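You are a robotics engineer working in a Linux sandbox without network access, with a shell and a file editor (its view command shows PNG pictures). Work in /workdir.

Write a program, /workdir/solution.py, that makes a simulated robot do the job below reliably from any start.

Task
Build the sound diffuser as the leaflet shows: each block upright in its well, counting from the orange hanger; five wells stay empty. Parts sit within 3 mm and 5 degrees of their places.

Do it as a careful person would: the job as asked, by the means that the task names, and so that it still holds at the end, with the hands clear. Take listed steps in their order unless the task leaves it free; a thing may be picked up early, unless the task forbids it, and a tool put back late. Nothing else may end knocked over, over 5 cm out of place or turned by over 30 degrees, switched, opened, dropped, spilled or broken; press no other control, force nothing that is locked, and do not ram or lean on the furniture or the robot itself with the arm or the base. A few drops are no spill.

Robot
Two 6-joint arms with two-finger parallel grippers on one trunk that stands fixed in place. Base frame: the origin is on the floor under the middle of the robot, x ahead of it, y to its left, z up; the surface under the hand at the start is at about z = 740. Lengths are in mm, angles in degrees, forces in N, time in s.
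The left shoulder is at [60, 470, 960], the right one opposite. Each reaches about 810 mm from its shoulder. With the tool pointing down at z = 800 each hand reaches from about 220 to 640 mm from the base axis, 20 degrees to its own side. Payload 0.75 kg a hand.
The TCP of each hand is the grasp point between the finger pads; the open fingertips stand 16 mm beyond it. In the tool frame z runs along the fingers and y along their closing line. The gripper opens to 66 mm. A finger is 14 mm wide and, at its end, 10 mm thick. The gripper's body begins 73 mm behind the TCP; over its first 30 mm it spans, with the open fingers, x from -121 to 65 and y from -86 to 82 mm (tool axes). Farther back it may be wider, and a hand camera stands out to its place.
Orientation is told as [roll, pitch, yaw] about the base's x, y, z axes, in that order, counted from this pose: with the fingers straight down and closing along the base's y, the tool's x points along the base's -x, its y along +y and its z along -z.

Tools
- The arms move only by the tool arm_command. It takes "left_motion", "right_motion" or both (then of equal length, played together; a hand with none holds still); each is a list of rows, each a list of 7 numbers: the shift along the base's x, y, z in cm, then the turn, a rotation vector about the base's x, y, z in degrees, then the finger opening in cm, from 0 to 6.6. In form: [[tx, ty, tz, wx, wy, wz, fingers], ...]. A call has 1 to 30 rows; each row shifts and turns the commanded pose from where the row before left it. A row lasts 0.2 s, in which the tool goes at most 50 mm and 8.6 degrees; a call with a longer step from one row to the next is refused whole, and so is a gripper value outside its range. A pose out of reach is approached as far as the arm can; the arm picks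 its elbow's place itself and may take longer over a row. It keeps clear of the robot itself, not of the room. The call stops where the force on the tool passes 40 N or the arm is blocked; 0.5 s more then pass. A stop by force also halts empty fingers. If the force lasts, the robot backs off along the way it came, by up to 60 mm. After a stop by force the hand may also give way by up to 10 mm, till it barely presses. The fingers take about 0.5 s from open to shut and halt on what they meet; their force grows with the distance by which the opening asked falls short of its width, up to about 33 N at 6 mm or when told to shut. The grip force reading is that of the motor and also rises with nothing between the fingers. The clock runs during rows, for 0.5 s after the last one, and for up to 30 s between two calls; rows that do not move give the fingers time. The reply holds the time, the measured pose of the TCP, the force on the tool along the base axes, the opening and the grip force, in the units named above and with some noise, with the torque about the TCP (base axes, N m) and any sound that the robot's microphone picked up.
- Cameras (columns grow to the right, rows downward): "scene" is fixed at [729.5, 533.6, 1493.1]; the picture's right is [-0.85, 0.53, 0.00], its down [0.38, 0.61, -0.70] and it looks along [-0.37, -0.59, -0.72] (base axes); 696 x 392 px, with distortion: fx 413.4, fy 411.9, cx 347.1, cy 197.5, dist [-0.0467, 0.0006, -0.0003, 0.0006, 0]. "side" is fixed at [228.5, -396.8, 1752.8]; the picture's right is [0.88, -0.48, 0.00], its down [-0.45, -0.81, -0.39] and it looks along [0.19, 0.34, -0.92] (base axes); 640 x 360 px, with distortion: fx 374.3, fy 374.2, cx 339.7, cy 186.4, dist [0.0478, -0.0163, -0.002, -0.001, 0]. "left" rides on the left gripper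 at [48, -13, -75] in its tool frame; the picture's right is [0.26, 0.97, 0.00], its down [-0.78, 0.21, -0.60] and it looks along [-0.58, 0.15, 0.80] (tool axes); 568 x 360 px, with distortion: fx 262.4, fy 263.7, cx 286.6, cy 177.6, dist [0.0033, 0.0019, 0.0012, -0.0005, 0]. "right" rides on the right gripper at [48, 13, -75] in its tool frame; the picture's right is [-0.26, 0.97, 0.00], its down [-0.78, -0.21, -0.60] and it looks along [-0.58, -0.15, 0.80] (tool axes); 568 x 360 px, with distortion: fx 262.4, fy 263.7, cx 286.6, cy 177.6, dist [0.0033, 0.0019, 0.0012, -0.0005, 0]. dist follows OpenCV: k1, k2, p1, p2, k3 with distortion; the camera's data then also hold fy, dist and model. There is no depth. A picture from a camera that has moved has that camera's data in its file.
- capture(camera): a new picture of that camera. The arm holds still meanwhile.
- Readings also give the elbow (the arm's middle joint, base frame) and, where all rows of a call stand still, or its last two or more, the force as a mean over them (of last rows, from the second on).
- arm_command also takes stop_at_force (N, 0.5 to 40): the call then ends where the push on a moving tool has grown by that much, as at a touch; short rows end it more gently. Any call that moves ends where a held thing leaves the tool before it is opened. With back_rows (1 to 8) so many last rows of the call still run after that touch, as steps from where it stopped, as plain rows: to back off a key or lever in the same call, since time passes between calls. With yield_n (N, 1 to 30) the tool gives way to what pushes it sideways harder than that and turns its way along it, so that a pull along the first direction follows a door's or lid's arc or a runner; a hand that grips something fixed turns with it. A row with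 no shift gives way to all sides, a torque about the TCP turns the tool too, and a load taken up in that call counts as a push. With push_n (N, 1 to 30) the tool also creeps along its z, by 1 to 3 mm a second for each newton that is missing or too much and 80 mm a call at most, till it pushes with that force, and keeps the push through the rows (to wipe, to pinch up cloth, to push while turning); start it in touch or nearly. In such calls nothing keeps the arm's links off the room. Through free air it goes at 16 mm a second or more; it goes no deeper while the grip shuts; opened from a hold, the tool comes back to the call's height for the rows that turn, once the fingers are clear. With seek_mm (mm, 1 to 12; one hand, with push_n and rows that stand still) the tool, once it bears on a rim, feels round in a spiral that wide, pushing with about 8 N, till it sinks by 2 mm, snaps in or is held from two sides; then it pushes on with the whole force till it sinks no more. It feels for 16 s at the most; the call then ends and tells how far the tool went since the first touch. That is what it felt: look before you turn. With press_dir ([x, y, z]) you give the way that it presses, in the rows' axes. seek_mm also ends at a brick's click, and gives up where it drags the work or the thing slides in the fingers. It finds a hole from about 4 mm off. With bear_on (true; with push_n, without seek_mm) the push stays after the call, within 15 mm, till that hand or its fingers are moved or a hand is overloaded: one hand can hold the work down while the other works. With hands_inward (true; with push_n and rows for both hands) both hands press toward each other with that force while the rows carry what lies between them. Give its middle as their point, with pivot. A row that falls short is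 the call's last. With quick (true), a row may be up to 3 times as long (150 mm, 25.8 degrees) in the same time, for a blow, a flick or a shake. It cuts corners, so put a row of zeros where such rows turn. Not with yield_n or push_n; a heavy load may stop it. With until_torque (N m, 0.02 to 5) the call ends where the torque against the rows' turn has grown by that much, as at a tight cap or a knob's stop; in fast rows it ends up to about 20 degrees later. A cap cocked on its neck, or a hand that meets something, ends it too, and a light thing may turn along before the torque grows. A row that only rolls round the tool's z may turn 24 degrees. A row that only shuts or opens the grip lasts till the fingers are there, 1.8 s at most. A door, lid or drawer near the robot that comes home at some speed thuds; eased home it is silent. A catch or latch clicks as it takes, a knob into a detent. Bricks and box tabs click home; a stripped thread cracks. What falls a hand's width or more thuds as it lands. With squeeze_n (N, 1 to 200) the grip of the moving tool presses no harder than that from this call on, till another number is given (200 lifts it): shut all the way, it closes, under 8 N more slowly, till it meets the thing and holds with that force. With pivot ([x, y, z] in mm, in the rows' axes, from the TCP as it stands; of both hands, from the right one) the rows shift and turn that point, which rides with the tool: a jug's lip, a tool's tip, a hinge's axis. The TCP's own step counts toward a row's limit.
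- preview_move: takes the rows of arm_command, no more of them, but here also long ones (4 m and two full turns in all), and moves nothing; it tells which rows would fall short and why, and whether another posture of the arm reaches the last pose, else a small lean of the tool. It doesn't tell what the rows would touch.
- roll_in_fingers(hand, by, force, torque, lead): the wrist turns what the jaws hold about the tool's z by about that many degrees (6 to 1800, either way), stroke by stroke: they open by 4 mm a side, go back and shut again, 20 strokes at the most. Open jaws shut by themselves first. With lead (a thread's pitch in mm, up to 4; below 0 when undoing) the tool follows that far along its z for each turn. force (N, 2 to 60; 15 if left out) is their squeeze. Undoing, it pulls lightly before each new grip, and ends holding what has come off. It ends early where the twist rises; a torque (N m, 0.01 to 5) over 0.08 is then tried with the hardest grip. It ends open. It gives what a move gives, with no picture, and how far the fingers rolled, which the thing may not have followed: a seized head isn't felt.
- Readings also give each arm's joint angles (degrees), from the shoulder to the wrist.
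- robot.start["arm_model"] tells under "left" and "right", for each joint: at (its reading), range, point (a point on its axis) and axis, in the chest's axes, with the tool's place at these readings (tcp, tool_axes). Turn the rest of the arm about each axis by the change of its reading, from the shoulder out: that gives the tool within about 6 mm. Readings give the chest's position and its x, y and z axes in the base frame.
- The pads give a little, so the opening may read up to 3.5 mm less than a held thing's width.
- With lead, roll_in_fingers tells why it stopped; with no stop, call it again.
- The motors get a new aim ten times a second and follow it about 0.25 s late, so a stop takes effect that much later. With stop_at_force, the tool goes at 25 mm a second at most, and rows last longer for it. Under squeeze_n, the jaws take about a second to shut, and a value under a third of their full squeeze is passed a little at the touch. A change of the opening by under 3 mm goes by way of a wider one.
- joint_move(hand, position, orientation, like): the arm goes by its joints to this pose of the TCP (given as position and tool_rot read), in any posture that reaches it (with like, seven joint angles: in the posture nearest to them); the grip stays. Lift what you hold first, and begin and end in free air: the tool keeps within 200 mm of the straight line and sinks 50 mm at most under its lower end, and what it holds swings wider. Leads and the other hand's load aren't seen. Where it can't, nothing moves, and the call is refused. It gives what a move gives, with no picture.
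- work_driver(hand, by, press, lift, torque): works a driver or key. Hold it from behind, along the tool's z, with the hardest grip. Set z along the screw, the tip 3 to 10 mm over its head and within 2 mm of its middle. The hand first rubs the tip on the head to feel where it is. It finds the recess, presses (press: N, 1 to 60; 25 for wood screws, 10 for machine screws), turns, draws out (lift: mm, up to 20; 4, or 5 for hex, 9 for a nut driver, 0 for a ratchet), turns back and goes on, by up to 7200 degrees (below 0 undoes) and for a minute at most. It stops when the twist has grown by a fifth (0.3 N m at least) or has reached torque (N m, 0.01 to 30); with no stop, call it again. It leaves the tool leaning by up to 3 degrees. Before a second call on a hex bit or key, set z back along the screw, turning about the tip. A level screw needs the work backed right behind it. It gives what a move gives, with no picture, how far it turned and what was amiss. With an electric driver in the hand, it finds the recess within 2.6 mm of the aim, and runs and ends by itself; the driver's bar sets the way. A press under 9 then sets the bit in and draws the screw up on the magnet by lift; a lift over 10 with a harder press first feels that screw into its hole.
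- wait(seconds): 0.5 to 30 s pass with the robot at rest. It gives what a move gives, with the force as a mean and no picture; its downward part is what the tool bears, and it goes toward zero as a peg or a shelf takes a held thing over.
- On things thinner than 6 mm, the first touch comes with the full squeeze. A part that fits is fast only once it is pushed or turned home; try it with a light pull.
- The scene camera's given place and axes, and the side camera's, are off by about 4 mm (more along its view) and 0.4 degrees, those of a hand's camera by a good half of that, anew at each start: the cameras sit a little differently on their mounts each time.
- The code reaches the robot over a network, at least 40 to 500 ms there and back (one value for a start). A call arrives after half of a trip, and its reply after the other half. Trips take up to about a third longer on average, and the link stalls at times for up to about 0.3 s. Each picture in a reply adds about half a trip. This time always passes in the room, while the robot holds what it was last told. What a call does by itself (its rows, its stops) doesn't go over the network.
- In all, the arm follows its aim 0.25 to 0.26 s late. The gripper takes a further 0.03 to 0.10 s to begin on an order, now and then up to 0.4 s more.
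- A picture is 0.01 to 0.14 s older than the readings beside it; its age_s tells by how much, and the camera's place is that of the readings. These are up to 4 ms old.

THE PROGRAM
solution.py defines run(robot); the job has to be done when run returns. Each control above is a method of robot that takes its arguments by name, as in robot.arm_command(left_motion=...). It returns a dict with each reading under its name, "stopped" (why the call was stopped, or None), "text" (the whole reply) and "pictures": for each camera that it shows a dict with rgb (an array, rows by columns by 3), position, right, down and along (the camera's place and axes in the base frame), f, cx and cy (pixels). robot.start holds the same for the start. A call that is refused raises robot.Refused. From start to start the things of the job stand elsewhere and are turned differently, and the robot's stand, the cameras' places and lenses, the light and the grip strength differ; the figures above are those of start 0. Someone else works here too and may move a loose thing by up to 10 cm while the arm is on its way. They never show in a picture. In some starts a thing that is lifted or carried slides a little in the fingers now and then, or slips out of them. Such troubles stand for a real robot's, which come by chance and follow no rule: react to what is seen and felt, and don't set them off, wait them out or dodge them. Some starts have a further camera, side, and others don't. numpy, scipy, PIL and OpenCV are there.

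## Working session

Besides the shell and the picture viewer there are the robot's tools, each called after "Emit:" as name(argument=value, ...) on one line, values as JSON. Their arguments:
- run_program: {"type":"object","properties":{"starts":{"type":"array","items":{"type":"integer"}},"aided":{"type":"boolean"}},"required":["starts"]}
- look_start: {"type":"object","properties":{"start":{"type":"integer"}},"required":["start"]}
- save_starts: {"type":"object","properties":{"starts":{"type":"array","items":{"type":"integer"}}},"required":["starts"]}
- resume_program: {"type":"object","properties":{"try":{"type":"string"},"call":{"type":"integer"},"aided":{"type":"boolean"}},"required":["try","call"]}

Start 0 reads:
time_s: 0.0
left_position: [326.6, 136.2, 1054.8]
left_tool_rot: [1.0, 0.8, -0.2]
left_force: [1.4, 0.1, -0.4]
left_wrist_torque: [0.05, 0.04, 0.0]
left_finger_gap: 66.0
left_grip_force: 0.2
left_joint angles: [51.4, 14.4, 0.0, 72.0, 0.0, 94.9, 51.1]
left_elbow: [142.4, 369.6, 1236.8]
right_position: [389.5, -147.4, 952.9]
right_tool_rot: [-0.9, 0.9, 0.2]
right_force: [-0.1, 0.0, -0.1]
right_wrist_torque: [-0.04, 0.0, 0.0]
right_finger_gap: 66.0
right_grip_force: 0.1
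right_joint angles: [44.4, 22.9, 0.0, 78.8, 0.0, 79.6, 44.2]
right_elbow: [183.6, -351.5, 1213.8]
chest position: [0.1, -0.0, 959.8]
chest axes: [[1.0, 0.0, 0.0], [0.0, 1.0, 0.0], [0.0, 0.0, 1.0]]
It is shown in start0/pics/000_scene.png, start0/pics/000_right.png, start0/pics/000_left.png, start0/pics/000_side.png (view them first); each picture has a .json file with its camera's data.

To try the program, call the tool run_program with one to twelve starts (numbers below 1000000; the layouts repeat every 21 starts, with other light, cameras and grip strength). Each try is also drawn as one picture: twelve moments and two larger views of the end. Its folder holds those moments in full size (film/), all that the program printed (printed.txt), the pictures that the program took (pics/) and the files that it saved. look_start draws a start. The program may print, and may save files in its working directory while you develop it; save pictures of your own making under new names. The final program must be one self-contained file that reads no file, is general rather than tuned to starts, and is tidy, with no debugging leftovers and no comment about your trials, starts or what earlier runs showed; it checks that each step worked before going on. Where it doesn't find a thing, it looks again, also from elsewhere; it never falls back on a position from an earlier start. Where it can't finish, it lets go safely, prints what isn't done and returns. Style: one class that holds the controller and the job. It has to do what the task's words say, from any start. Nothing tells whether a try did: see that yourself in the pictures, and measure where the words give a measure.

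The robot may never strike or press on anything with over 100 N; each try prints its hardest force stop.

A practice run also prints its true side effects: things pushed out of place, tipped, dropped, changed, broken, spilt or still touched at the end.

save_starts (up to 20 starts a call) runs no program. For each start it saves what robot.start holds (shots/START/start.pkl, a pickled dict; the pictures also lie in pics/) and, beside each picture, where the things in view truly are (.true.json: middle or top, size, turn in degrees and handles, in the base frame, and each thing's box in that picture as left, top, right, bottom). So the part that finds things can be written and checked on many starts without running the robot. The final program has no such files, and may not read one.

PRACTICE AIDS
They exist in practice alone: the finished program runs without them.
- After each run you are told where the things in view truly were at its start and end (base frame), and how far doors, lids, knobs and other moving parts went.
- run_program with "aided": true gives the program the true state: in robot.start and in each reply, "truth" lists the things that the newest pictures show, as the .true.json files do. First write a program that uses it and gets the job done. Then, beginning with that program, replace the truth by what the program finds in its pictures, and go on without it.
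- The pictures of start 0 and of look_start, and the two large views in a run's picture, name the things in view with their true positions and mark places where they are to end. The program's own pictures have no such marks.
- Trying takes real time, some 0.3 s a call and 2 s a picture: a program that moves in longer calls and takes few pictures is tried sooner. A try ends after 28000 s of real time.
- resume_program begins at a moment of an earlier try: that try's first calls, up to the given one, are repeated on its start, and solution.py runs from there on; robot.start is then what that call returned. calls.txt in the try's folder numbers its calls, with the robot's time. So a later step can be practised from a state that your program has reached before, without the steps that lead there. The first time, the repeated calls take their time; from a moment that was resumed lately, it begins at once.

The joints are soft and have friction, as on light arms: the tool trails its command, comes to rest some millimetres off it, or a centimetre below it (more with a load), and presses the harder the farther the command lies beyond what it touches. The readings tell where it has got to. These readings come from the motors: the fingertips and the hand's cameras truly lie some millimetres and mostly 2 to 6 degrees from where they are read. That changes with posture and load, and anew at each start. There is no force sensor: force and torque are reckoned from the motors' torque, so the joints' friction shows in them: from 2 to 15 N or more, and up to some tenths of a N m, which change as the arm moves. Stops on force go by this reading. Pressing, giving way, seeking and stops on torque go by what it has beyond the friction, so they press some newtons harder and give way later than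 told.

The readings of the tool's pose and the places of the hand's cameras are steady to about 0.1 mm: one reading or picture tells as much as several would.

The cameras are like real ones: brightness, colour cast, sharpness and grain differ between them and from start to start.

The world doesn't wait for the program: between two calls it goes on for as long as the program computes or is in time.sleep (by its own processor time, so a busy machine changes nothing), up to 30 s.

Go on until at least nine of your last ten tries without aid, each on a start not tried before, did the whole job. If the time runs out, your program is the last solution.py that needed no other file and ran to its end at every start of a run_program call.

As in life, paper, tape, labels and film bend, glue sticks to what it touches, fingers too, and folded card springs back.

```bash
cd /workdir; ls -laR . | head -60; for f in start0/pics/*.json; do echo $f; cat $f; echo; done; nproc; free -g; python3 -c "import cv2, scipy, numpy; print(cv2.__version__, scipy.__version__, numpy.__version__)"
```

```text
.:
total 16
drwxr-xr-x  4 agent agent 4096 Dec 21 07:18 .
drwxr-xr-x 22 root  root  4096 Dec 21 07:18 ..
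drwxr-xr-x  2 agent agent 4096 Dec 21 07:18 pics
drwxr-xr-x  3 agent agent 4096 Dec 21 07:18 start0

./pics:
total 8
drwxr-xr-x 2 agent agent 4096 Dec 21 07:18 .
drwxr-xr-x 4 agent agent 4096 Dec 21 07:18 ..

./start0:
total 12
drwxr-xr-x 3 agent agent 4096 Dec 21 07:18 .
drwxr-xr-x 4 agent agent 4096 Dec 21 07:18 ..
drwxr-xr-x 2 agent agent 4096 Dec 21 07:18 pics

./start0/pics:
total 1308
drwxr-xr-x 2 agent agent   4096 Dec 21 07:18 .
drwxr-xr-x 3 agent agent   4096 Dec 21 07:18 ..
-rw-r--r-- 1 agent agent    272 Jan  1  1970 000_left.json
-rw-r--r-- 1 agent agent 302357 Jan  1  1970 000_left.png
-rw-r--r-- 1 agent agent    276 Jan  1  1970 000_right.json
-rw-r--r-- 1 agent agent 260637 Jan  1  1970 000_right.png
-rw-r--r-- 1 agent agent    275 Jan  1  1970 000_scene.json
-rw-r--r-- 1 agent agent 397398 Jan  1  1970 000_scene.png
-rw-r--r-- 1 agent agent    273 Jan  1  1970 000_side.json
-rw-r--r-- 1 agent agent 346294 Jan  1  1970 000_side.png
start0/pics/000_left.json
{"position": [280.4, 123.1, 1131.0], "right": [-0.2539, 0.967, 0.0201], "down": [0.785, 0.1938, 0.5884], "along": [0.5651, 0.1652, -0.8083], "f": 262.4, "cx": 286.6, "cy": 177.6, "fy": 263.7, "dist": [0.0033, 0.0019, 0.0012, -0.0005, 0], "model": "radial", "age_s": 0.053}
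start0/pics/000_right.json
{"position": [343.1, -134.3, 1027.6], "right": [0.2504, 0.9679, -0.0201], "down": [0.7864, -0.1913, 0.5873], "along": [0.5646, -0.1629, -0.8091], "f": 262.4, "cx": 286.6, "cy": 177.6, "fy": 263.7, "dist": [0.0033, 0.0019, 0.0012, -0.0005, 0], "model": "radial", "age_s": 0.05}
start0/pics/000_scene.json
{"position": [729.5, 533.6, 1493.1], "right": [-0.8479, 0.5301, 0.0], "down": [0.3809, 0.6093, -0.6954], "along": [-0.3687, -0.5897, -0.7186], "f": 413.4, "cx": 347.1, "cy": 197.5, "fy": 411.9, "dist": [-0.0467, 0.0006, -0.0003, 0.0006, 0], "model": "radial", "age_s": 0.049}
start0/pics/000_side.json
{"position": [228.5, -396.8, 1752.8], "right": [0.8754, -0.4834, 0.0], "down": [-0.445, -0.8058, -0.3907], "along": [0.1888, 0.342, -0.9205], "f": 374.3, "cx": 339.7, "cy": 186.4, "fy": 374.2, "dist": [0.0478, -0.0163, -0.002, -0.001, 0], "model": "radial", "age_s": 0.089}
2
               total        used        free      shared  buff/cache   available
Mem:               3           0           3           0           0           3
Swap:              0           0           0
4.12.0 1.16.1 2.3.5
```

View /workdir/start0/pics/000_scene.png

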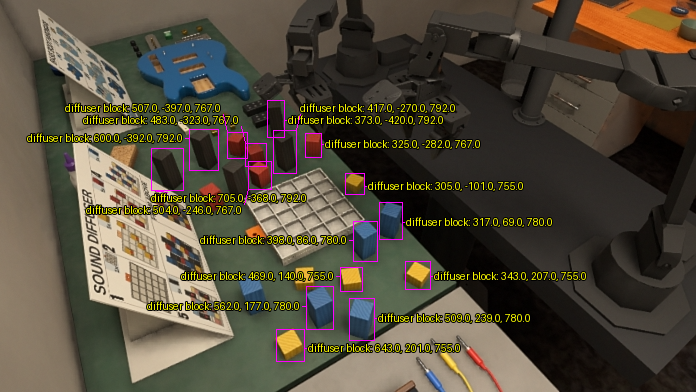

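View /workdir/start0/pics/000_right.png

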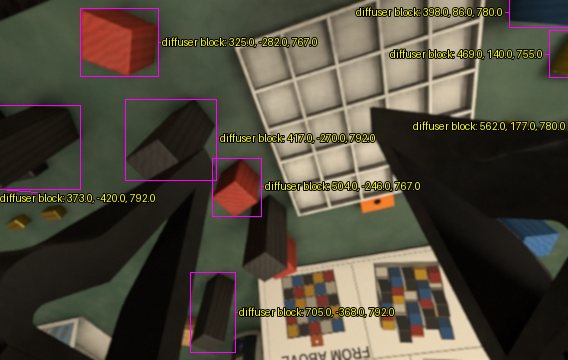

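View /workdir/start0/pics/000_left.png

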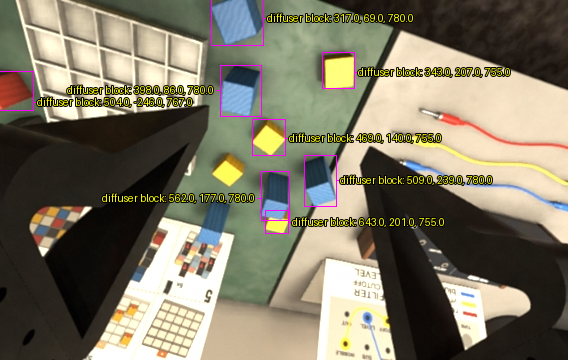

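View /workdir/start0/pics/000_side.png

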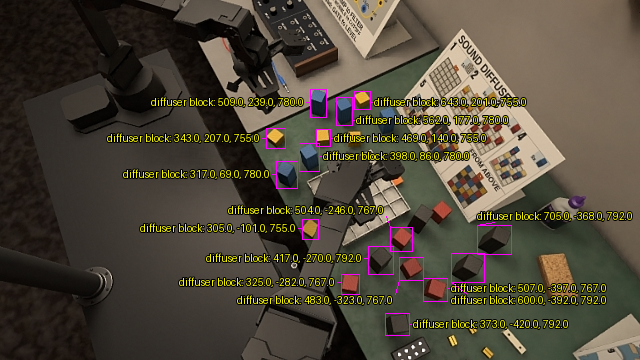

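Emit:
save_starts(starts=[0,1,2,3,4,5,6,7,8,9,10,11,12,13,14,15,16,17,18,19])

```text
shots/0: start.pkl, pics/000_scene.true.json, pics/000_right.true.json, pics/000_left.true.json, pics/000_side.true.json
shots/1: start.pkl, pics/000_scene.true.json, pics/000_right.true.json, pics/000_left.true.json, pics/000_side.true.json
shots/2: start.pkl, pics/000_scene.true.json, pics/000_right.true.json, pics/000_left.true.json, pics/000_side.true.json
shots/3: start.pkl, pics/000_scene.true.json, pics/000_right.true.json, pics/000_left.true.json, pics/000_side.true.json
shots/4: start.pkl, pics/000_scene.true.json, pics/000_right.true.json, pics/000_left.true.json, pics/000_side.true.json
shots/5: start.pkl, pics/000_scene.true.json, pics/000_right.true.json, pics/000_left.true.json, pics/000_side.true.json
shots/6: start.pkl, pics/000_scene.true.json, pics/000_right.true.json, pics/000_left.true.json, pics/000_side.true.json
shots/7: start.pkl, pics/000_scene.true.json, pics/000_right.true.json, pics/000_left.true.json, pics/000_side.true.json
shots/8: start.pkl, pics/000_scene.true.json, pics/000_right.true.json, pics/000_left.true.json, pics/000_side.true.json
shots/9: start.pkl, pics/000_scene.true.json, pics/000_right.true.json, pics/000_left.true.json, pics/000_side.true.json
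shots/10: start.pkl, pics/000_scene.true.json, pics/000_right.true.json, pics/000_left.true.json, pics/000_side.true.json
shots/11: start.pkl, pics/000_scene.true.json, pics/000_right.true.json, pics/000_left.true.json, pics/000_side.true.json
shots/12: start.pkl, pics/000_scene.true.json, pics/000_right.true.json, pics/000_left.true.json, pics/000_side.true.json
shots/13: start.pkl, pics/000_scene.true.json, pics/000_right.true.json, pics/000_left.true.json, pics/000_side.true.json
shots/14: start.pkl, pics/000_scene.true.json, pics/000_right.true.json, pics/000_left.true.json, pics/000_side.true.json
shots/15: start.pkl, pics/000_scene.true.json, pics/000_right.true.json, pics/000_left.true.json, pics/000_side.true.json
shots/16: start.pkl, pics/000_scene.true.json, pics/000_right.true.json, pics/000_left.true.json, pics/000_side.true.json
shots/17: start.pkl, pics/000_scene.true.json, pics/000_right.true.json, pics/000_left.true.json, pics/000_side.true.json
shots/18: start.pkl, pics/000_scene.true.json, pics/000_right.true.json, pics/000_left.true.json, pics/000_side.true.json
shots/19: start.pkl, pics/000_scene.true.json, pics/000_right.true.json, pics/000_left.true.json, pics/000_side.true.json
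```

Emit:
look_start(start=1)

```text
time_s: 0.0
left_position: [313.0, 165.6, 1057.5]
left_tool_rot: [1.0, 0.8, -0.2]
left_force: [0.2, 0.3, 0.7]
left_wrist_torque: [-0.01, 0.01, 0.02]
left_finger_gap: 65.9
left_grip_force: 0.0
left_joint angles: [50.3, 8.0, 0.0, 80.4, 0.0, 93.0, 50.1]
left_elbow: [124.8, 391.1, 1249.0]
right_position: [335.2, -108.4, 975.2]
right_tool_rot: [-1.0, 0.8, 0.3]
right_force: [-0.3, 0.0, 1.1]
right_wrist_torque: [-0.04, 0.01, -0.03]
right_finger_gap: 66.1
right_grip_force: 0.0
right_joint angles: [52.7, 20.8, 0.0, 77.7, 0.1, 82.8, 52.4]
right_elbow: [158.9, -342.6, 1220.5]
chest position: [0.0, 0.0, 959.9]
chest axes: [[1.0, 0.0, 0.0], [0.0, 1.0, 0.0], [0.0, 0.0, 1.0]]
pictures: runs/002_start1/pics/000_scene.png, runs/002_start1/pics/000_right.png, runs/002_start1/pics/000_left.png, runs/002_start1/pics/000_side.png
```

Emit:
save_starts(starts=[20,21,22,23,24,25,26,27,28,29,30,31,32,33,34,35,36,37,38,39])

```text
shots/20: start.pkl, pics/000_scene.true.json, pics/000_right.true.json, pics/000_left.true.json, pics/000_side.true.json
shots/21: start.pkl, pics/000_scene.true.json, pics/000_right.true.json, pics/000_left.true.json, pics/000_side.true.json
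shots/22: start.pkl, pics/000_scene.true.json, pics/000_right.true.json, pics/000_left.true.json, pics/000_side.true.json
shots/23: start.pkl, pics/000_scene.true.json, pics/000_right.true.json, pics/000_left.true.json, pics/000_side.true.json
shots/24: start.pkl, pics/000_scene.true.json, pics/000_right.true.json, pics/000_left.true.json, pics/000_side.true.json
shots/25: start.pkl, pics/000_scene.true.json, pics/000_right.true.json, pics/000_left.true.json, pics/000_side.true.json
shots/26: start.pkl, pics/000_scene.true.json, pics/000_right.true.json, pics/000_left.true.json, pics/000_side.true.json
shots/27: start.pkl, pics/000_scene.true.json, pics/000_right.true.json, pics/000_left.true.json, pics/000_side.true.json
shots/28: start.pkl, pics/000_scene.true.json, pics/000_right.true.json, pics/000_left.true.json, pics/000_side.true.json
shots/29: start.pkl, pics/000_scene.true.json, pics/000_right.true.json, pics/000_left.true.json, pics/000_side.true.json
shots/30: start.pkl, pics/000_scene.true.json, pics/000_right.true.json, pics/000_left.true.json, pics/000_side.true.json
shots/31: start.pkl, pics/000_scene.true.json, pics/000_right.true.json, pics/000_left.true.json, pics/000_side.true.json
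shots/32: start.pkl, pics/000_scene.true.json, pics/000_right.true.json, pics/000_left.true.json, pics/000_side.true.json
shots/33: start.pkl, pics/000_scene.true.json, pics/000_right.true.json, pics/000_left.true.json, pics/000_side.true.json
shots/34: start.pkl, pics/000_scene.true.json, pics/000_right.true.json, pics/000_left.true.json, pics/000_side.true.json
shots/35: start.pkl, pics/000_scene.true.json, pics/000_right.true.json, pics/000_left.true.json, pics/000_side.true.json
shots/36: start.pkl, pics/000_scene.true.json, pics/000_right.true.json, pics/000_left.true.json, pics/000_side.true.json
shots/37: start.pkl, pics/000_scene.true.json, pics/000_right.true.json, pics/000_left.true.json, pics/000_side.true.json
shots/38: start.pkl, pics/000_scene.true.json, pics/000_right.true.json, pics/000_left.true.json, pics/000_side.true.json
shots/39: start.pkl, pics/000_scene.true.json, pics/000_right.true.json, pics/000_left.true.json, pics/000_side.true.json
```

```bash
cd /workdir; ls shots/0 shots/0/pics; cat shots/0/pics/000_scene.true.json; python3 -c "
import pickle
s=pickle.load(open('shots/0/start.pkl','rb'))
for k,v in s.items():
    if k=='pictures':
        for c,p in v.items(): print(c,{a:(b if a!='rgb' else b.shape) for a,b in p.items()})
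    else: print(k,repr(v))
"
```

```text
shots/0:
pics
start.pkl

shots/0/pics:
000_left.json
000_left.png
000_left.true.json
000_right.json
000_right.png
000_right.true.json
000_scene.json
000_scene.png
000_scene.true.json
000_side.json
000_side.png
000_side.true.json
{"time_s": 0.0, "things": [{"name": "diffuser block", "centre": [398.0, 86.0, 780.0], "size": [38.0, 38.0, 80.0], "yaw": 3.0, "tilt": 0, "foot_top_z": [740.0, 820.0], "box": [353, 221, 377, 261]}, {"name": "diffuser block", "centre": [483.0, -323.0, 767.0], "size": [38.0, 38.0, 55.0], "yaw": 89.0, "tilt": 0, "foot_top_z": [740.0, 795.0], "box": [245, 143, 266, 166]}, {"name": "diffuser block", "centre": [705.0, -368.0, 792.0], "size": [38.0, 38.0, 105.0], "yaw": -60.0, "tilt": 0, "foot_top_z": [740.0, 845.0], "box": [151, 148, 183, 190]}, {"name": "diffuser block", "centre": [305.0, -101.0, 755.0], "size": [38.0, 38.0, 30.0], "yaw": -154.0, "tilt": 0, "foot_top_z": [740.0, 770.0], "box": [345, 173, 364, 194]}, {"name": "diffuser block", "centre": [343.0, 207.0, 755.0], "size": [38.0, 38.0, 30.0], "yaw": 22.0, "tilt": 0, "foot_top_z": [740.0, 770.0], "box": [405, 261, 430, 289]}, {"name": "diffuser block", "centre": [373.0, -420.0, 792.0], "size": [38.0, 38.0, 105.0], "yaw": 69.0, "tilt": 0, "foot_top_z": [740.0, 845.0], "box": [267, 100, 284, 137]}, {"name": "diffuser block", "centre": [317.0, 69.0, 780.0], "size": [38.0, 38.0, 80.0], "yaw": -147.0, "tilt": 0, "foot_top_z": [740.0, 820.0], "box": [379, 202, 402, 239]}, {"name": "diffuser block", "centre": [507.0, -397.0, 767.0], "size": [38.0, 38.0, 55.0], "yaw": 130.0, "tilt": 0, "foot_top_z": [740.0, 795.0], "box": [227, 132, 247, 158]}, {"name": "diffuser block", "centre": [417.0, -270.0, 792.0], "size": [38.0, 38.0, 105.0], "yaw": -167.0, "tilt": 0, "foot_top_z":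 [740.0, 845.0], "box": [273, 130, 296, 173]}, {"name": "diffuser block", "centre": [504.0, -246.0, 767.0], "size": [38.0, 38.0, 55.0], "yaw": -69.0, "tilt": 0, "foot_top_z": [740.0, 795.0], "box": [248, 161, 271, 189]}, {"name": "diffuser block", "centre": [469.0, 140.0, 755.0], "size": [38.0, 38.0, 30.0], "yaw": -113.0, "tilt": 0, "foot_top_z": [740.0, 770.0], "box": [340, 267, 362, 291]}, {"name": "diffuser block", "centre": [509.0, 239.0, 780.0], "size": [38.0, 38.0, 80.0], "yaw": -49.0, "tilt": 0, "foot_top_z": [740.0, 820.0], "box": [349, 298, 374, 340]}, {"name": "diffuser block", "centre": [562.0, 177.0, 780.0], "size": [38.0, 38.0, 80.0], "yaw": 178.0, "tilt": 0, "foot_top_z": [740.0, 820.0], "box": [306, 286, 333, 329]}, {"name": "diffuser block", "centre": [643.0, 201.0, 755.0], "size": [38.0, 38.0, 30.0], "yaw": 0.0, "tilt": 0, "foot_top_z": [740.0, 770.0], "box": [276, 329, 304, 361]}, {"name": "diffuser block", "centre": [325.0, -282.0, 767.0], "size": [38.0, 38.0, 55.0], "yaw": -39.0, "tilt": 0, "foot_top_z": [740.0, 795.0], "box": [305, 133, 321, 157]}, {"name": "diffuser block", "centre": [600.0, -392.0, 792.0], "size": [38.0, 38.0, 105.0], "yaw": -150.0, "tilt": 0, "foot_top_z": [740.0, 845.0], "box": [189, 129, 218, 170]}]}stopped None
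text 'time_s: 0.0\nleft_position: [326.6, 136.2, 1054.8]\nleft_tool_rot: [1.0, 0.8, -0.2]\nleft_force: [1.4, 0.1, -0.4]\nleft_wrist_torque: [0.05, 0.04, 0.0]\nleft_finger_gap: 66.0\nleft_grip_force: 0.2\nleft_joint angles: [51.4, 14.4, 0.0, 72.0, 0.0, 94.9, 51.1]\nleft_elbow: [142.4, 369.6, 1236.8]\nright_position: [389.5, -147.4, 952.9]\nright_tool_rot: [-0.9, 0.9, 0.2]\nright_force: [-0.1, 0.0, -0.1]\nright_wrist_torque: [-0.04, 0.0, 0.0]\nright_finger_gap: 66.0\nright_grip_force: 0.1\nright_joint angles: [44.4, 22.9, 0.0, 78.8, 0.0, 79.6, 44.2]\nright_elbow: [183.6, -351.5, 1213.8]\nchest position: [0.1, -0.0, 959.8]\nchest axes: [[1.0, 0.0, 0.0], [0.0, 1.0, 0.0], [0.0, 0.0, 1.0]]'
time_s 0.0
left_position [326.6, 136.2, 1054.8]
left_tool_rot [1.0, 0.8, -0.2]
left_force [1.4, 0.1, -0.4]
left_wrist_torque [0.05, 0.04, 0.0]
left_finger_gap 66.0
left_grip_force 0.2
left_joint angles [51.4, 14.4, 0.0, 72.0, 0.0, 94.9, 51.1]
left_elbow [142.4, 369.6, 1236.8]
right_position [389.5, -147.4, 952.9]
right_tool_rot [-0.9, 0.9, 0.2]
right_force [-0.1, 0.0, -0.1]
right_wrist_torque [-0.04, 0.0, 0.0]
right_finger_gap 66.0
right_grip_force 0.1
right_joint angles [44.4, 22.9, 0.0, 78.8, 0.0, 79.6, 44.2]
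right_elbow [183.6, -351.5, 1213.8]
chest position [0.1, -0.0, 959.8]
chest axes [[1.0, 0.0, 0.0], [0.0, 1.0, 0.0], [0.0, 0.0, 1.0]]
scene {'position': array([ 729.5,  533.6, 1493.1]), 'right': array([-0.8479,  0.5301,  0.    ]), 'down': array([ 0.3809,  0.6093, -0.6954]), 'along': array([-0.3687, -0.5897, -0.7186]), 'f': 413.4, 'cx': 347.1, 'cy': 197.5, 'fy': 411.9, 'dist': array([-0.0467,  0.0006, -0.0003,  0.0006,  0.    ]), 'model': 'radial', 'age_s': 0.049, 'rgb': (392, 696, 3)}
right {'position': array([ 343.1, -134.3, 1027.6]), 'right': array([ 0.2504,  0.9679, -0.0201]), 'down': array([ 0.7864, -0.1913,  0.5873]), 'along': array([ 0.5646, -0.1629, -0.8091]), 'f': 262.4, 'cx': 286.6, 'cy': 177.6, 'fy': 263.7, 'dist': array([ 0.0033,  0.0019,  0.0012, -0.0005,  0.    ]), 'model': 'radial', 'age_s': 0.05, 'rgb': (360, 568, 3)}
left {'position': array([ 280.4,  123.1, 1131. ]), 'right': array([-0.2539,  0.967 ,  0.0201]), 'down': array([0.785 , 0.1938, 0.5884]), 'along': array([ 0.5651,  0.1652, -0.8083]), 'f': 262.4, 'cx': 286.6, 'cy': 177.6, 'fy': 263.7, 'dist': array([ 0.0033,  0.0019,  0.0012, -0.0005,  0.    ]), 'model': 'radial', 'age_s': 0.053, 'rgb': (360, 568, 3)}
side {'position': array([ 228.5, -396.8, 1752.8]), 'right': array([ 0.8754, -0.4834,  0.    ]), 'down': array([-0.445 , -0.8058, -0.3907]), 'along': array([ 0.1888,  0.342 , -0.9205]), 'f': 374.3, 'cx': 339.7, 'cy': 186.4, 'fy': 374.2, 'dist': array([ 0.0478, -0.0163, -0.002 , -0.001 ,  0.    ]), 'model': 'radial', 'age_s': 0.089, 'rgb': (360, 640, 3)}
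arm_model {'left': {'at': [51.4, 14.41, 0.0, 71.99, 0.04, 94.92, 51.13], 'range': [[-175.0, 175.0], [-104.0, 70.0], [0.0, 0.0], [2.0, 178.0], [-175.0, 175.0], [-105.0, 126.0], [-175.0, 175.0]], 'point': [[60.0, 470.0, -48.0], [60.0, 470.0, 0.0], [60.0, 470.0, 0.0], [142.6, 366.6, 275.7], [267.1, 210.6, 288.3], [329.4, 132.6, 294.6], [327.8, 134.4, 189.9]], 'axis': [[0.0, 0.0, -1.0], [0.7815, 0.6239, 0.0], [0.0, 0.0, 0.0], [0.7815, 0.6239, 0.0], [-0.6227, 0.7799, -0.0628], [0.7815, 0.6239, -0.0007], [0.0149, -0.0175, 0.9997]], 'slides': [False, False, False, False, False, False, False], 'tcp': [326.5, 136.1, 94.9], 'tool_axes': [[-0.9999, 0.0037, 0.0142], [0.004, 0.9998, 0.0175], [-0.0142, 0.0175, -0.9997]]}, 'right': {'at': [44.41, 22.89, 0.0, 78.81, -0.02, 79.6, 44.15], 'range': [[-175.0, 175.0], [-104.0, 70.0], [0.0, 0.0], [2.0, 178.0], [-175.0, 175.0], [-105.0, 126.0], [-175.0, 175.0]], 'point': [[60.0, -470.0, -48.1], [60.0, -470.0, 0.0], [60.0, -470.0, 0.0], [182.6, -350.0, 253.2], [322.5, -212.9, 212.6], [392.4, -144.4, 192.4], [390.8, -146.1, 87.6]], 'axis': [[0.0, 0.0, 1.0], [-0.6997, 0.7144, 0.0], [0.0, 0.0, 0.0], [-0.6997, 0.7144, 0.0], [0.6996, 0.6852, -0.2028], [-0.6998, 0.7144, -0.0003], [-0.0159, -0.016, -0.9997]], 'slides': [False, False, False, False, False, False, False], 'tcp': [389.3, -147.6, -7.3], 'tool_axes': [[-0.9999, -0.0035, 0.0152], [-0.0038, 0.9999, -0.016], [-0.0151, -0.016, -0.9998]]}}
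```

View /workdir/runs/002_start1/pics/000_scene.png

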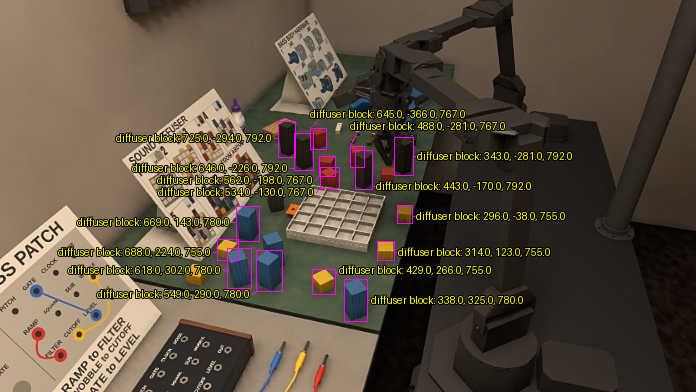

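```bash
cd /workdir; mkdir -p dev; cat > dev/sheet.py <<'E'
import pickle, numpy as np, cv2, sys
def load(s): return pickle.load(open(f'/workdir/shots/{s}/start.pkl','rb'))
def sheet(ims, cols, name, scale=1):
    h=max(i.shape[0] for i in ims); w=max(i.shape[1] for i in ims)
    rows=(len(ims)+cols-1)//cols
    S=np.zeros((rows*h,cols*w,3),np.uint8)
    for k,i in enumerate(ims):
        S[k//cols*h:k//cols*h+i.shape[0],k%cols*w:k%cols*w+i.shape[1]]=i
    if scale!=1: S=cv2.resize(S,None,fx=scale,fy=scale,interpolation=cv2.INTER_CUBIC if scale>1 else cv2.INTER_AREA)
    cv2.imwrite(name,S[:,:,::-1])
if __name__=='__main__':
    for a,b in [(0,9),(9,18),(18,27)]:
        ims=[]
        for s in range(a,b):
            im=load(s)['pictures']['scene']['rgb'].copy()
            cv2.putText(im,str(s),(5,25),0,0.8,(255,255,0),2); ims.append(im)
        sheet(ims,3,f'/workdir/dev/scene_{a}.png')
    for s in range(40):
        d=load(s); print(s, list(d['pictures']), d['pictures']['scene']['position'], d['pictures']['scene']['rgb'].shape, d['pictures']['left']['rgb'].shape,d['pictures']['left']['f'], d['left_position'], d['right_position'], d['chest position'], d['arm_model']['left']['point'][1])
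E
python3 dev/sheet.py
```

```text
0 ['scene', 'right', 'left', 'side'] [ 729.5  533.6 1493.1] (392, 696, 3) (360, 568, 3) 262.4 [326.6, 136.2, 1054.8] [389.5, -147.4, 952.9] [0.1, -0.0, 959.8] [60.0, 470.0, 0.0]
1 ['scene', 'right', 'left', 'side'] [ 155.6 1060.7 1573.7] (392, 696, 3) (360, 568, 3) 262.4 [313.0, 165.6, 1057.5] [335.2, -108.4, 975.2] [0.0, 0.0, 959.9] [60.0, 470.0, 0.0]
2 ['scene', 'right', 'left', 'side'] [ 729.7 -642.1 1563.9] (392, 696, 3) (360, 568, 3) 262.4 [286.4, 35.7, 1048.2] [416.7, -387.7, 1020.4] [-0.1, 0.0, 959.9] [60.0, 470.0, 0.0]
3 ['scene', 'right', 'left', 'side'] [ 673.7 -703.7 1459. ] (392, 696, 3) (360, 568, 3) 262.4 [417.0, 216.3, 977.3] [390.0, -145.4, 973.2] [0.1, 0.0, 960.0] [60.0, 470.0, 0.0]
4 ['scene', 'right', 'left', 'side'] [  -5.5 1403.8 1740.8] (392, 696, 3) (360, 568, 3) 262.4 [313.3, 165.1, 1080.2] [383.8, -161.4, 981.4] [-0.1, 0.2, 959.9] [60.0, 470.0, 0.0]
5 ['scene', 'right', 'left', 'side'] [ 279.1 -899.6 1390.5] (392, 696, 3) (360, 568, 3) 262.4 [348.0, 60.2, 1020.4] [395.5, -276.7, 1018.1] [-0.1, -0.1, 960.0] [60.0, 470.0, 0.0]
6 ['scene', 'right', 'left', 'side'] [ 344.6 -856.6 1385.2] (392, 696, 3) (360, 568, 3) 262.4 [320.8, 148.9, 1011.8] [363.8, -204.8, 981.5] [0.1, 0.0, 960.1] [60.0, 470.0, 0.0]
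7 ['scene', 'right', 'left', 'side'] [  79.1  961.2 2153.5] (392, 696, 3) (360, 568, 3) 262.4 [277.3, 84.0, 1073.2] [358.9, -213.7, 1054.9] [-0.0, 0.2, 960.0] [60.0, 470.0, 0.0]
8 ['scene', 'right', 'left', 'side'] [ 130.7 -782.7 1677.3] (392, 696, 3) (360, 568, 3) 262.4 [418.6, 283.2, 987.8] [350.8, -684.4, 975.7] [0.1, -0.0, 960.0] [60.0, 470.0, 0.0]
9 ['scene', 'right', 'left', 'side'] [ 243.   621.5 1409.4] (392, 696, 3) (360, 568, 3) 262.4 [274.3, 92.4, 1067.7] [323.2, -141.2, 1013.9] [-0.0, -0.1, 959.9] [60.0, 470.0, 0.0]
10 ['scene', 'right', 'left', 'side'] [ 101.7 -805.6 1938.9] (392, 696, 3) (360, 568, 3) 262.4 [322.2, 145.3, 1015.1] [434.8, -278.5, 978.2] [0.0, 0.2, 960.0] [60.0, 470.0, 0.0]
11 ['scene', 'right', 'left', 'side'] [ 633.4  522.1 1550.1] (392, 696, 3) (360, 568, 3) 262.4 [325.5, 138.6, 1007.8] [364.9, -202.3, 993.2] [0.1, 0.1, 960.1] [60.0, 470.0, 0.0]
12 ['scene', 'right', 'left', 'side'] [ 147.2 -676.1 1427.3] (392, 696, 3) (360, 568, 3) 262.4 [369.6, 194.3, 1001.8] [339.6, -94.6, 1027.4] [0.1, -0.2, 960.0] [60.0, 470.0, 0.0]
13 ['scene', 'right', 'left', 'side'] [ 322.1  805.2 1475.2] (392, 696, 3) (360, 568, 3) 262.4 [351.4, 226.7, 1023.1] [279.3, -71.9, 1050.9] [-0.2, -0.2, 960.1] [60.0, 470.0, 0.0]
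14 ['scene', 'right', 'left', 'side'] [ 671.2  656.1 1443.3] (392, 696, 3) (360, 568, 3) 262.4 [361.7, 209.5, 1024.9] [342.5, -80.0, 995.1] [0.1, -0.0, 960.0] [60.0, 470.0, 0.0]
15 ['scene', 'right', 'left', 'side'] [ 349.9 -830.5 1353.5] (392, 696, 3) (360, 568, 3) 262.4 [363.7, 205.4, 1006.9] [331.7, -120.0, 989.6] [-0.2, 0.1, 960.1] [60.0, 470.0, 0.0]
16 ['scene', 'right', 'left', 'side'] [ 675.2 -698.2 1449.7] (392, 696, 3) (360, 568, 3) 262.4 [354.1, 222.8, 1059.4] [337.8, -98.6, 984.7] [-0.2, 0.0, 960.0] [60.0, 470.0, 0.0]
17 ['scene', 'right', 'left', 'side'] [ 842.4  985.3 1611.6] (392, 696, 3) (360, 568, 3) 262.4 [391.0, 144.7, 953.0] [384.1, -161.0, 953.2] [-0.2, 0.0, 960.0] [60.0, 470.0, 0.0]
18 ['scene', 'right', 'left', 'side'] [  21.5 -770.8 1348.3] (392, 696, 3) (360, 568, 3) 262.4 [331.0, 125.2, 1022.0] [319.6, -151.2, 1028.3] [-0.0, -0.1, 960.1] [60.0, 470.0, 0.0]
19 ['scene', 'right', 'left', 'side'] [ 780.1  532.3 1545.8] (392, 696, 3) (360, 568, 3) 262.4 [364.6, 204.5, 1044.7] [339.6, -92.0, 975.7] [-0.3, 0.1, 959.9] [60.0, 470.0, 0.0]
20 ['scene', 'right', 'left', 'side'] [ 265.7 -818.7 1630. ] (392, 696, 3) (360, 568, 3) 262.4 [365.5, 249.6, 1083.5] [368.5, -660.2, 1035.6] [-0.1, -0.1, 960.1] [60.0, 470.0, 0.0]
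21 ['scene', 'right', 'left', 'side'] [ 691.7  380.2 1641.8] (392, 696, 3) (360, 568, 3) 262.4 [319.6, 151.5, 1046.1] [323.3, -142.2, 990.1] [-0.0, 0.0, 959.9] [60.0, 470.0, 0.0]
22 ['scene', 'right', 'left', 'side'] [  87.4 -728.8 1949.1] (392, 696, 3) (360, 568, 3) 262.4 [438.2, 282.6, 1000.8] [332.9, -116.2, 978.0] [-0.2, -0.0, 960.0] [60.0, 470.0, 0.0]
23 ['scene', 'right', 'left', 'side'] [  592.2 -1065.5  1705.4] (392, 696, 3) (360, 568, 3) 262.4 [347.2, 62.1, 983.3] [350.0, -228.6, 1048.3] [-0.1, -0.0, 959.8] [60.0, 470.0, 0.0]
24 ['scene', 'right', 'left', 'side'] [   65.4 -1067.1  1528.3] (392, 696, 3) (360, 568, 3) 262.4 [272.9, 96.3, 1058.6] [384.5, -159.6, 973.3] [0.1, -0.0, 959.9] [60.0, 470.0, 0.0]
25 ['scene', 'right', 'left', 'side'] [ 127.5  694.5 1466.1] (392, 696, 3) (360, 568, 3) 262.4 [313.8, 162.9, 1040.7] [335.1, -107.6, 984.3] [0.1, 0.2, 960.0] [60.0, 470.0, 0.0]
26 ['scene', 'right', 'left', 'side'] [ 353.3 -811.9 1528.7] (392, 696, 3) (360, 568, 3) 262.4 [337.5, 105.8, 1010.7] [406.9, -259.3, 1009.6] [0.2, 0.2, 960.0] [60.0, 470.0, 0.0]
27 ['scene', 'right', 'left', 'side'] [ 791.4  539.8 1560.5] (392, 696, 3) (360, 568, 3) 262.4 [324.9, 139.3, 1053.9] [375.2, -182.1, 996.2] [0.1, -0.1, 960.1] [60.0, 470.0, 0.0]
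28 ['scene', 'right', 'left', 'side'] [ 218.3 -867.1 1432.6] (392, 696, 3) (360, 568, 3) 262.4 [330.1, 126.8, 987.5] [349.8, -228.9, 1080.1] [-0.1, -0.1, 960.1] [60.0, 470.0, 0.0]
29 ['scene', 'right', 'left', 'side'] [ 794.7  585.9 1451.6] (392, 696, 3) (360, 568, 3) 262.4 [414.8, 283.8, 1031.4] [328.2, -129.4, 1004.9] [0.0, -0.0, 959.9] [60.0, 470.0, 0.0]
30 ['scene', 'right', 'left', 'side'] [ 129.7 -774.3 1417.6] (392, 696, 3) (360, 568, 3) 262.4 [324.9, 138.7, 989.2] [396.1, -218.4, 1020.4] [0.1, 0.0, 960.1] [60.0, 470.0, 0.0]
31 ['scene', 'right', 'left', 'side'] [ 176.9 -855.8 1398. ] (392, 696, 3) (360, 568, 3) 262.4 [281.1, 68.5, 1068.4] [365.6, -200.4, 980.2] [-0.2, 0.0, 960.1] [60.0, 470.0, 0.0]
32 ['scene', 'right', 'left', 'side'] [  18.4  544.9 1921.9] (392, 696, 3) (360, 568, 3) 262.4 [338.0, 102.3, 977.5] [410.6, -236.5, 985.4] [0.1, 0.0, 960.1] [60.0, 470.0, 0.0]
33 ['scene', 'right', 'left', 'side'] [ 771.8 1225.6 1759.4] (392, 696, 3) (360, 568, 3) 262.4 [317.4, 726.2, 1056.6] [377.6, -176.7, 991.4] [0.0, -0.0, 959.9] [60.0, 470.0, 0.0]
34 ['scene', 'right', 'left', 'side'] [ 262.4 -573.5 1484.3] (392, 696, 3) (360, 568, 3) 262.4 [349.7, 229.7, 1015.5] [280.4, -68.6, 1072.7] [0.1, -0.1, 960.2] [60.0, 470.0, 0.0]
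35 ['scene', 'right', 'left', 'side'] [ 175.6 -558.7 1558.4] (392, 696, 3) (360, 568, 3) 262.4 [374.8, 319.4, 978.9] [285.4, -37.3, 1041.4] [0.1, 0.1, 960.1] [60.0, 470.0, 0.0]
36 ['scene', 'right', 'left', 'side'] [ 169.8 -636.1 1541.6] (392, 696, 3) (360, 568, 3) 262.4 [314.8, 162.0, 1065.5] [275.1, -88.5, 1063.1] [-0.0, -0.1, 960.0] [60.0, 470.0, 0.0]
37 ['scene', 'right', 'left', 'side'] [ 123.4 -669.3 1416.6] (392, 696, 3) (360, 568, 3) 262.4 [363.7, 281.9, 1023.4] [278.3, -75.7, 1042.5] [-0.0, -0.1, 960.0] [60.0, 470.0, 0.0]
38 ['scene', 'right', 'left', 'side'] [  30.4 -654.7 1970.5] (392, 696, 3) (360, 568, 3) 262.4 [378.5, 176.8, 988.3] [319.2, -151.4, 1047.7] [0.1, 0.0, 959.8] [60.0, 470.0, 0.0]
39 ['scene', 'right', 'left', 'side'] [ 242.3 -782.4 1466. ] (392, 696, 3) (360, 568, 3) 262.4 [336.9, 107.1, 993.7] [302.3, -184.2, 1076.8] [0.1, 0.0, 960.0] [60.0, 470.0, 0.0]
```

View /workdir/dev/scene_0.png

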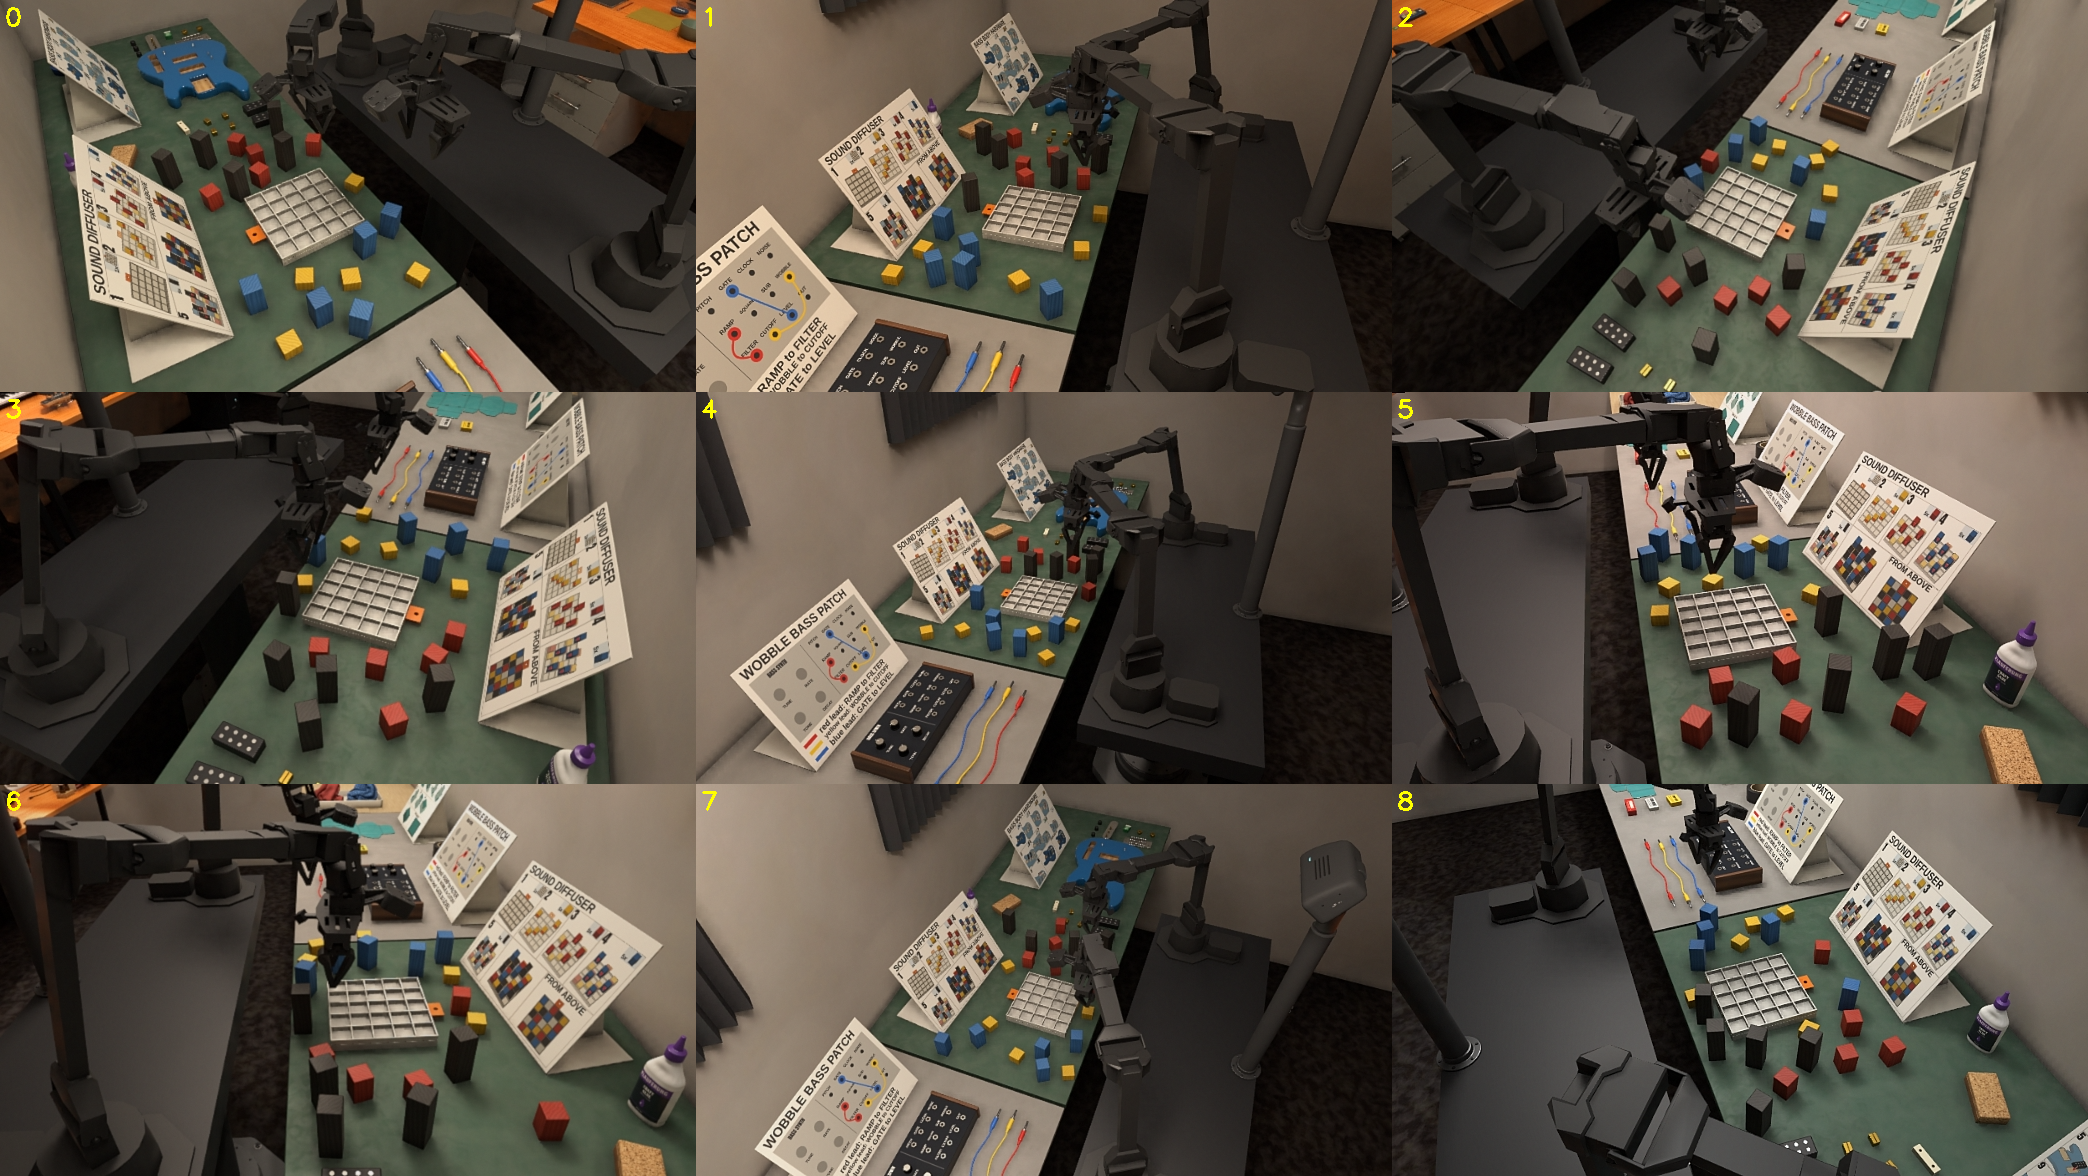

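```bash
cd /workdir; cat > dev/z.py <<'E'
from sheet import *
im=load(5)['pictures']['scene']['rgb'][40:270,390:620]
im2=load(6)['pictures']['scene']['rgb'][65:295,450:680]
sheet([im,im2],2,'/workdir/dev/z.png',4)
ims=[]
for s in range(0,12):
    im=load(s)['pictures']['side']['rgb'].copy()
    cv2.putText(im,str(s),(5,25),0,0.8,(255,255,0),2); ims.append(im)
sheet(ims,3,'/workdir/dev/side.png')
E
cd dev; python3 z.py; cd ..; python3 - <<'E'
import json,glob,collections
c=collections.Counter()
for f in glob.glob('shots/*/pics/*.true.json'):
    for t in json.load(open(f))['things']: c[(t['name'],tuple(t.get('size',[])))]+=1
print(c)
E
```

```text
Counter({('diffuser block', (38.0, 38.0, 80.0)): 640, ('diffuser block', (38.0, 38.0, 55.0)): 640, ('diffuser block', (38.0, 38.0, 105.0)): 640, ('diffuser block', (38.0, 38.0, 30.0)): 640})
```

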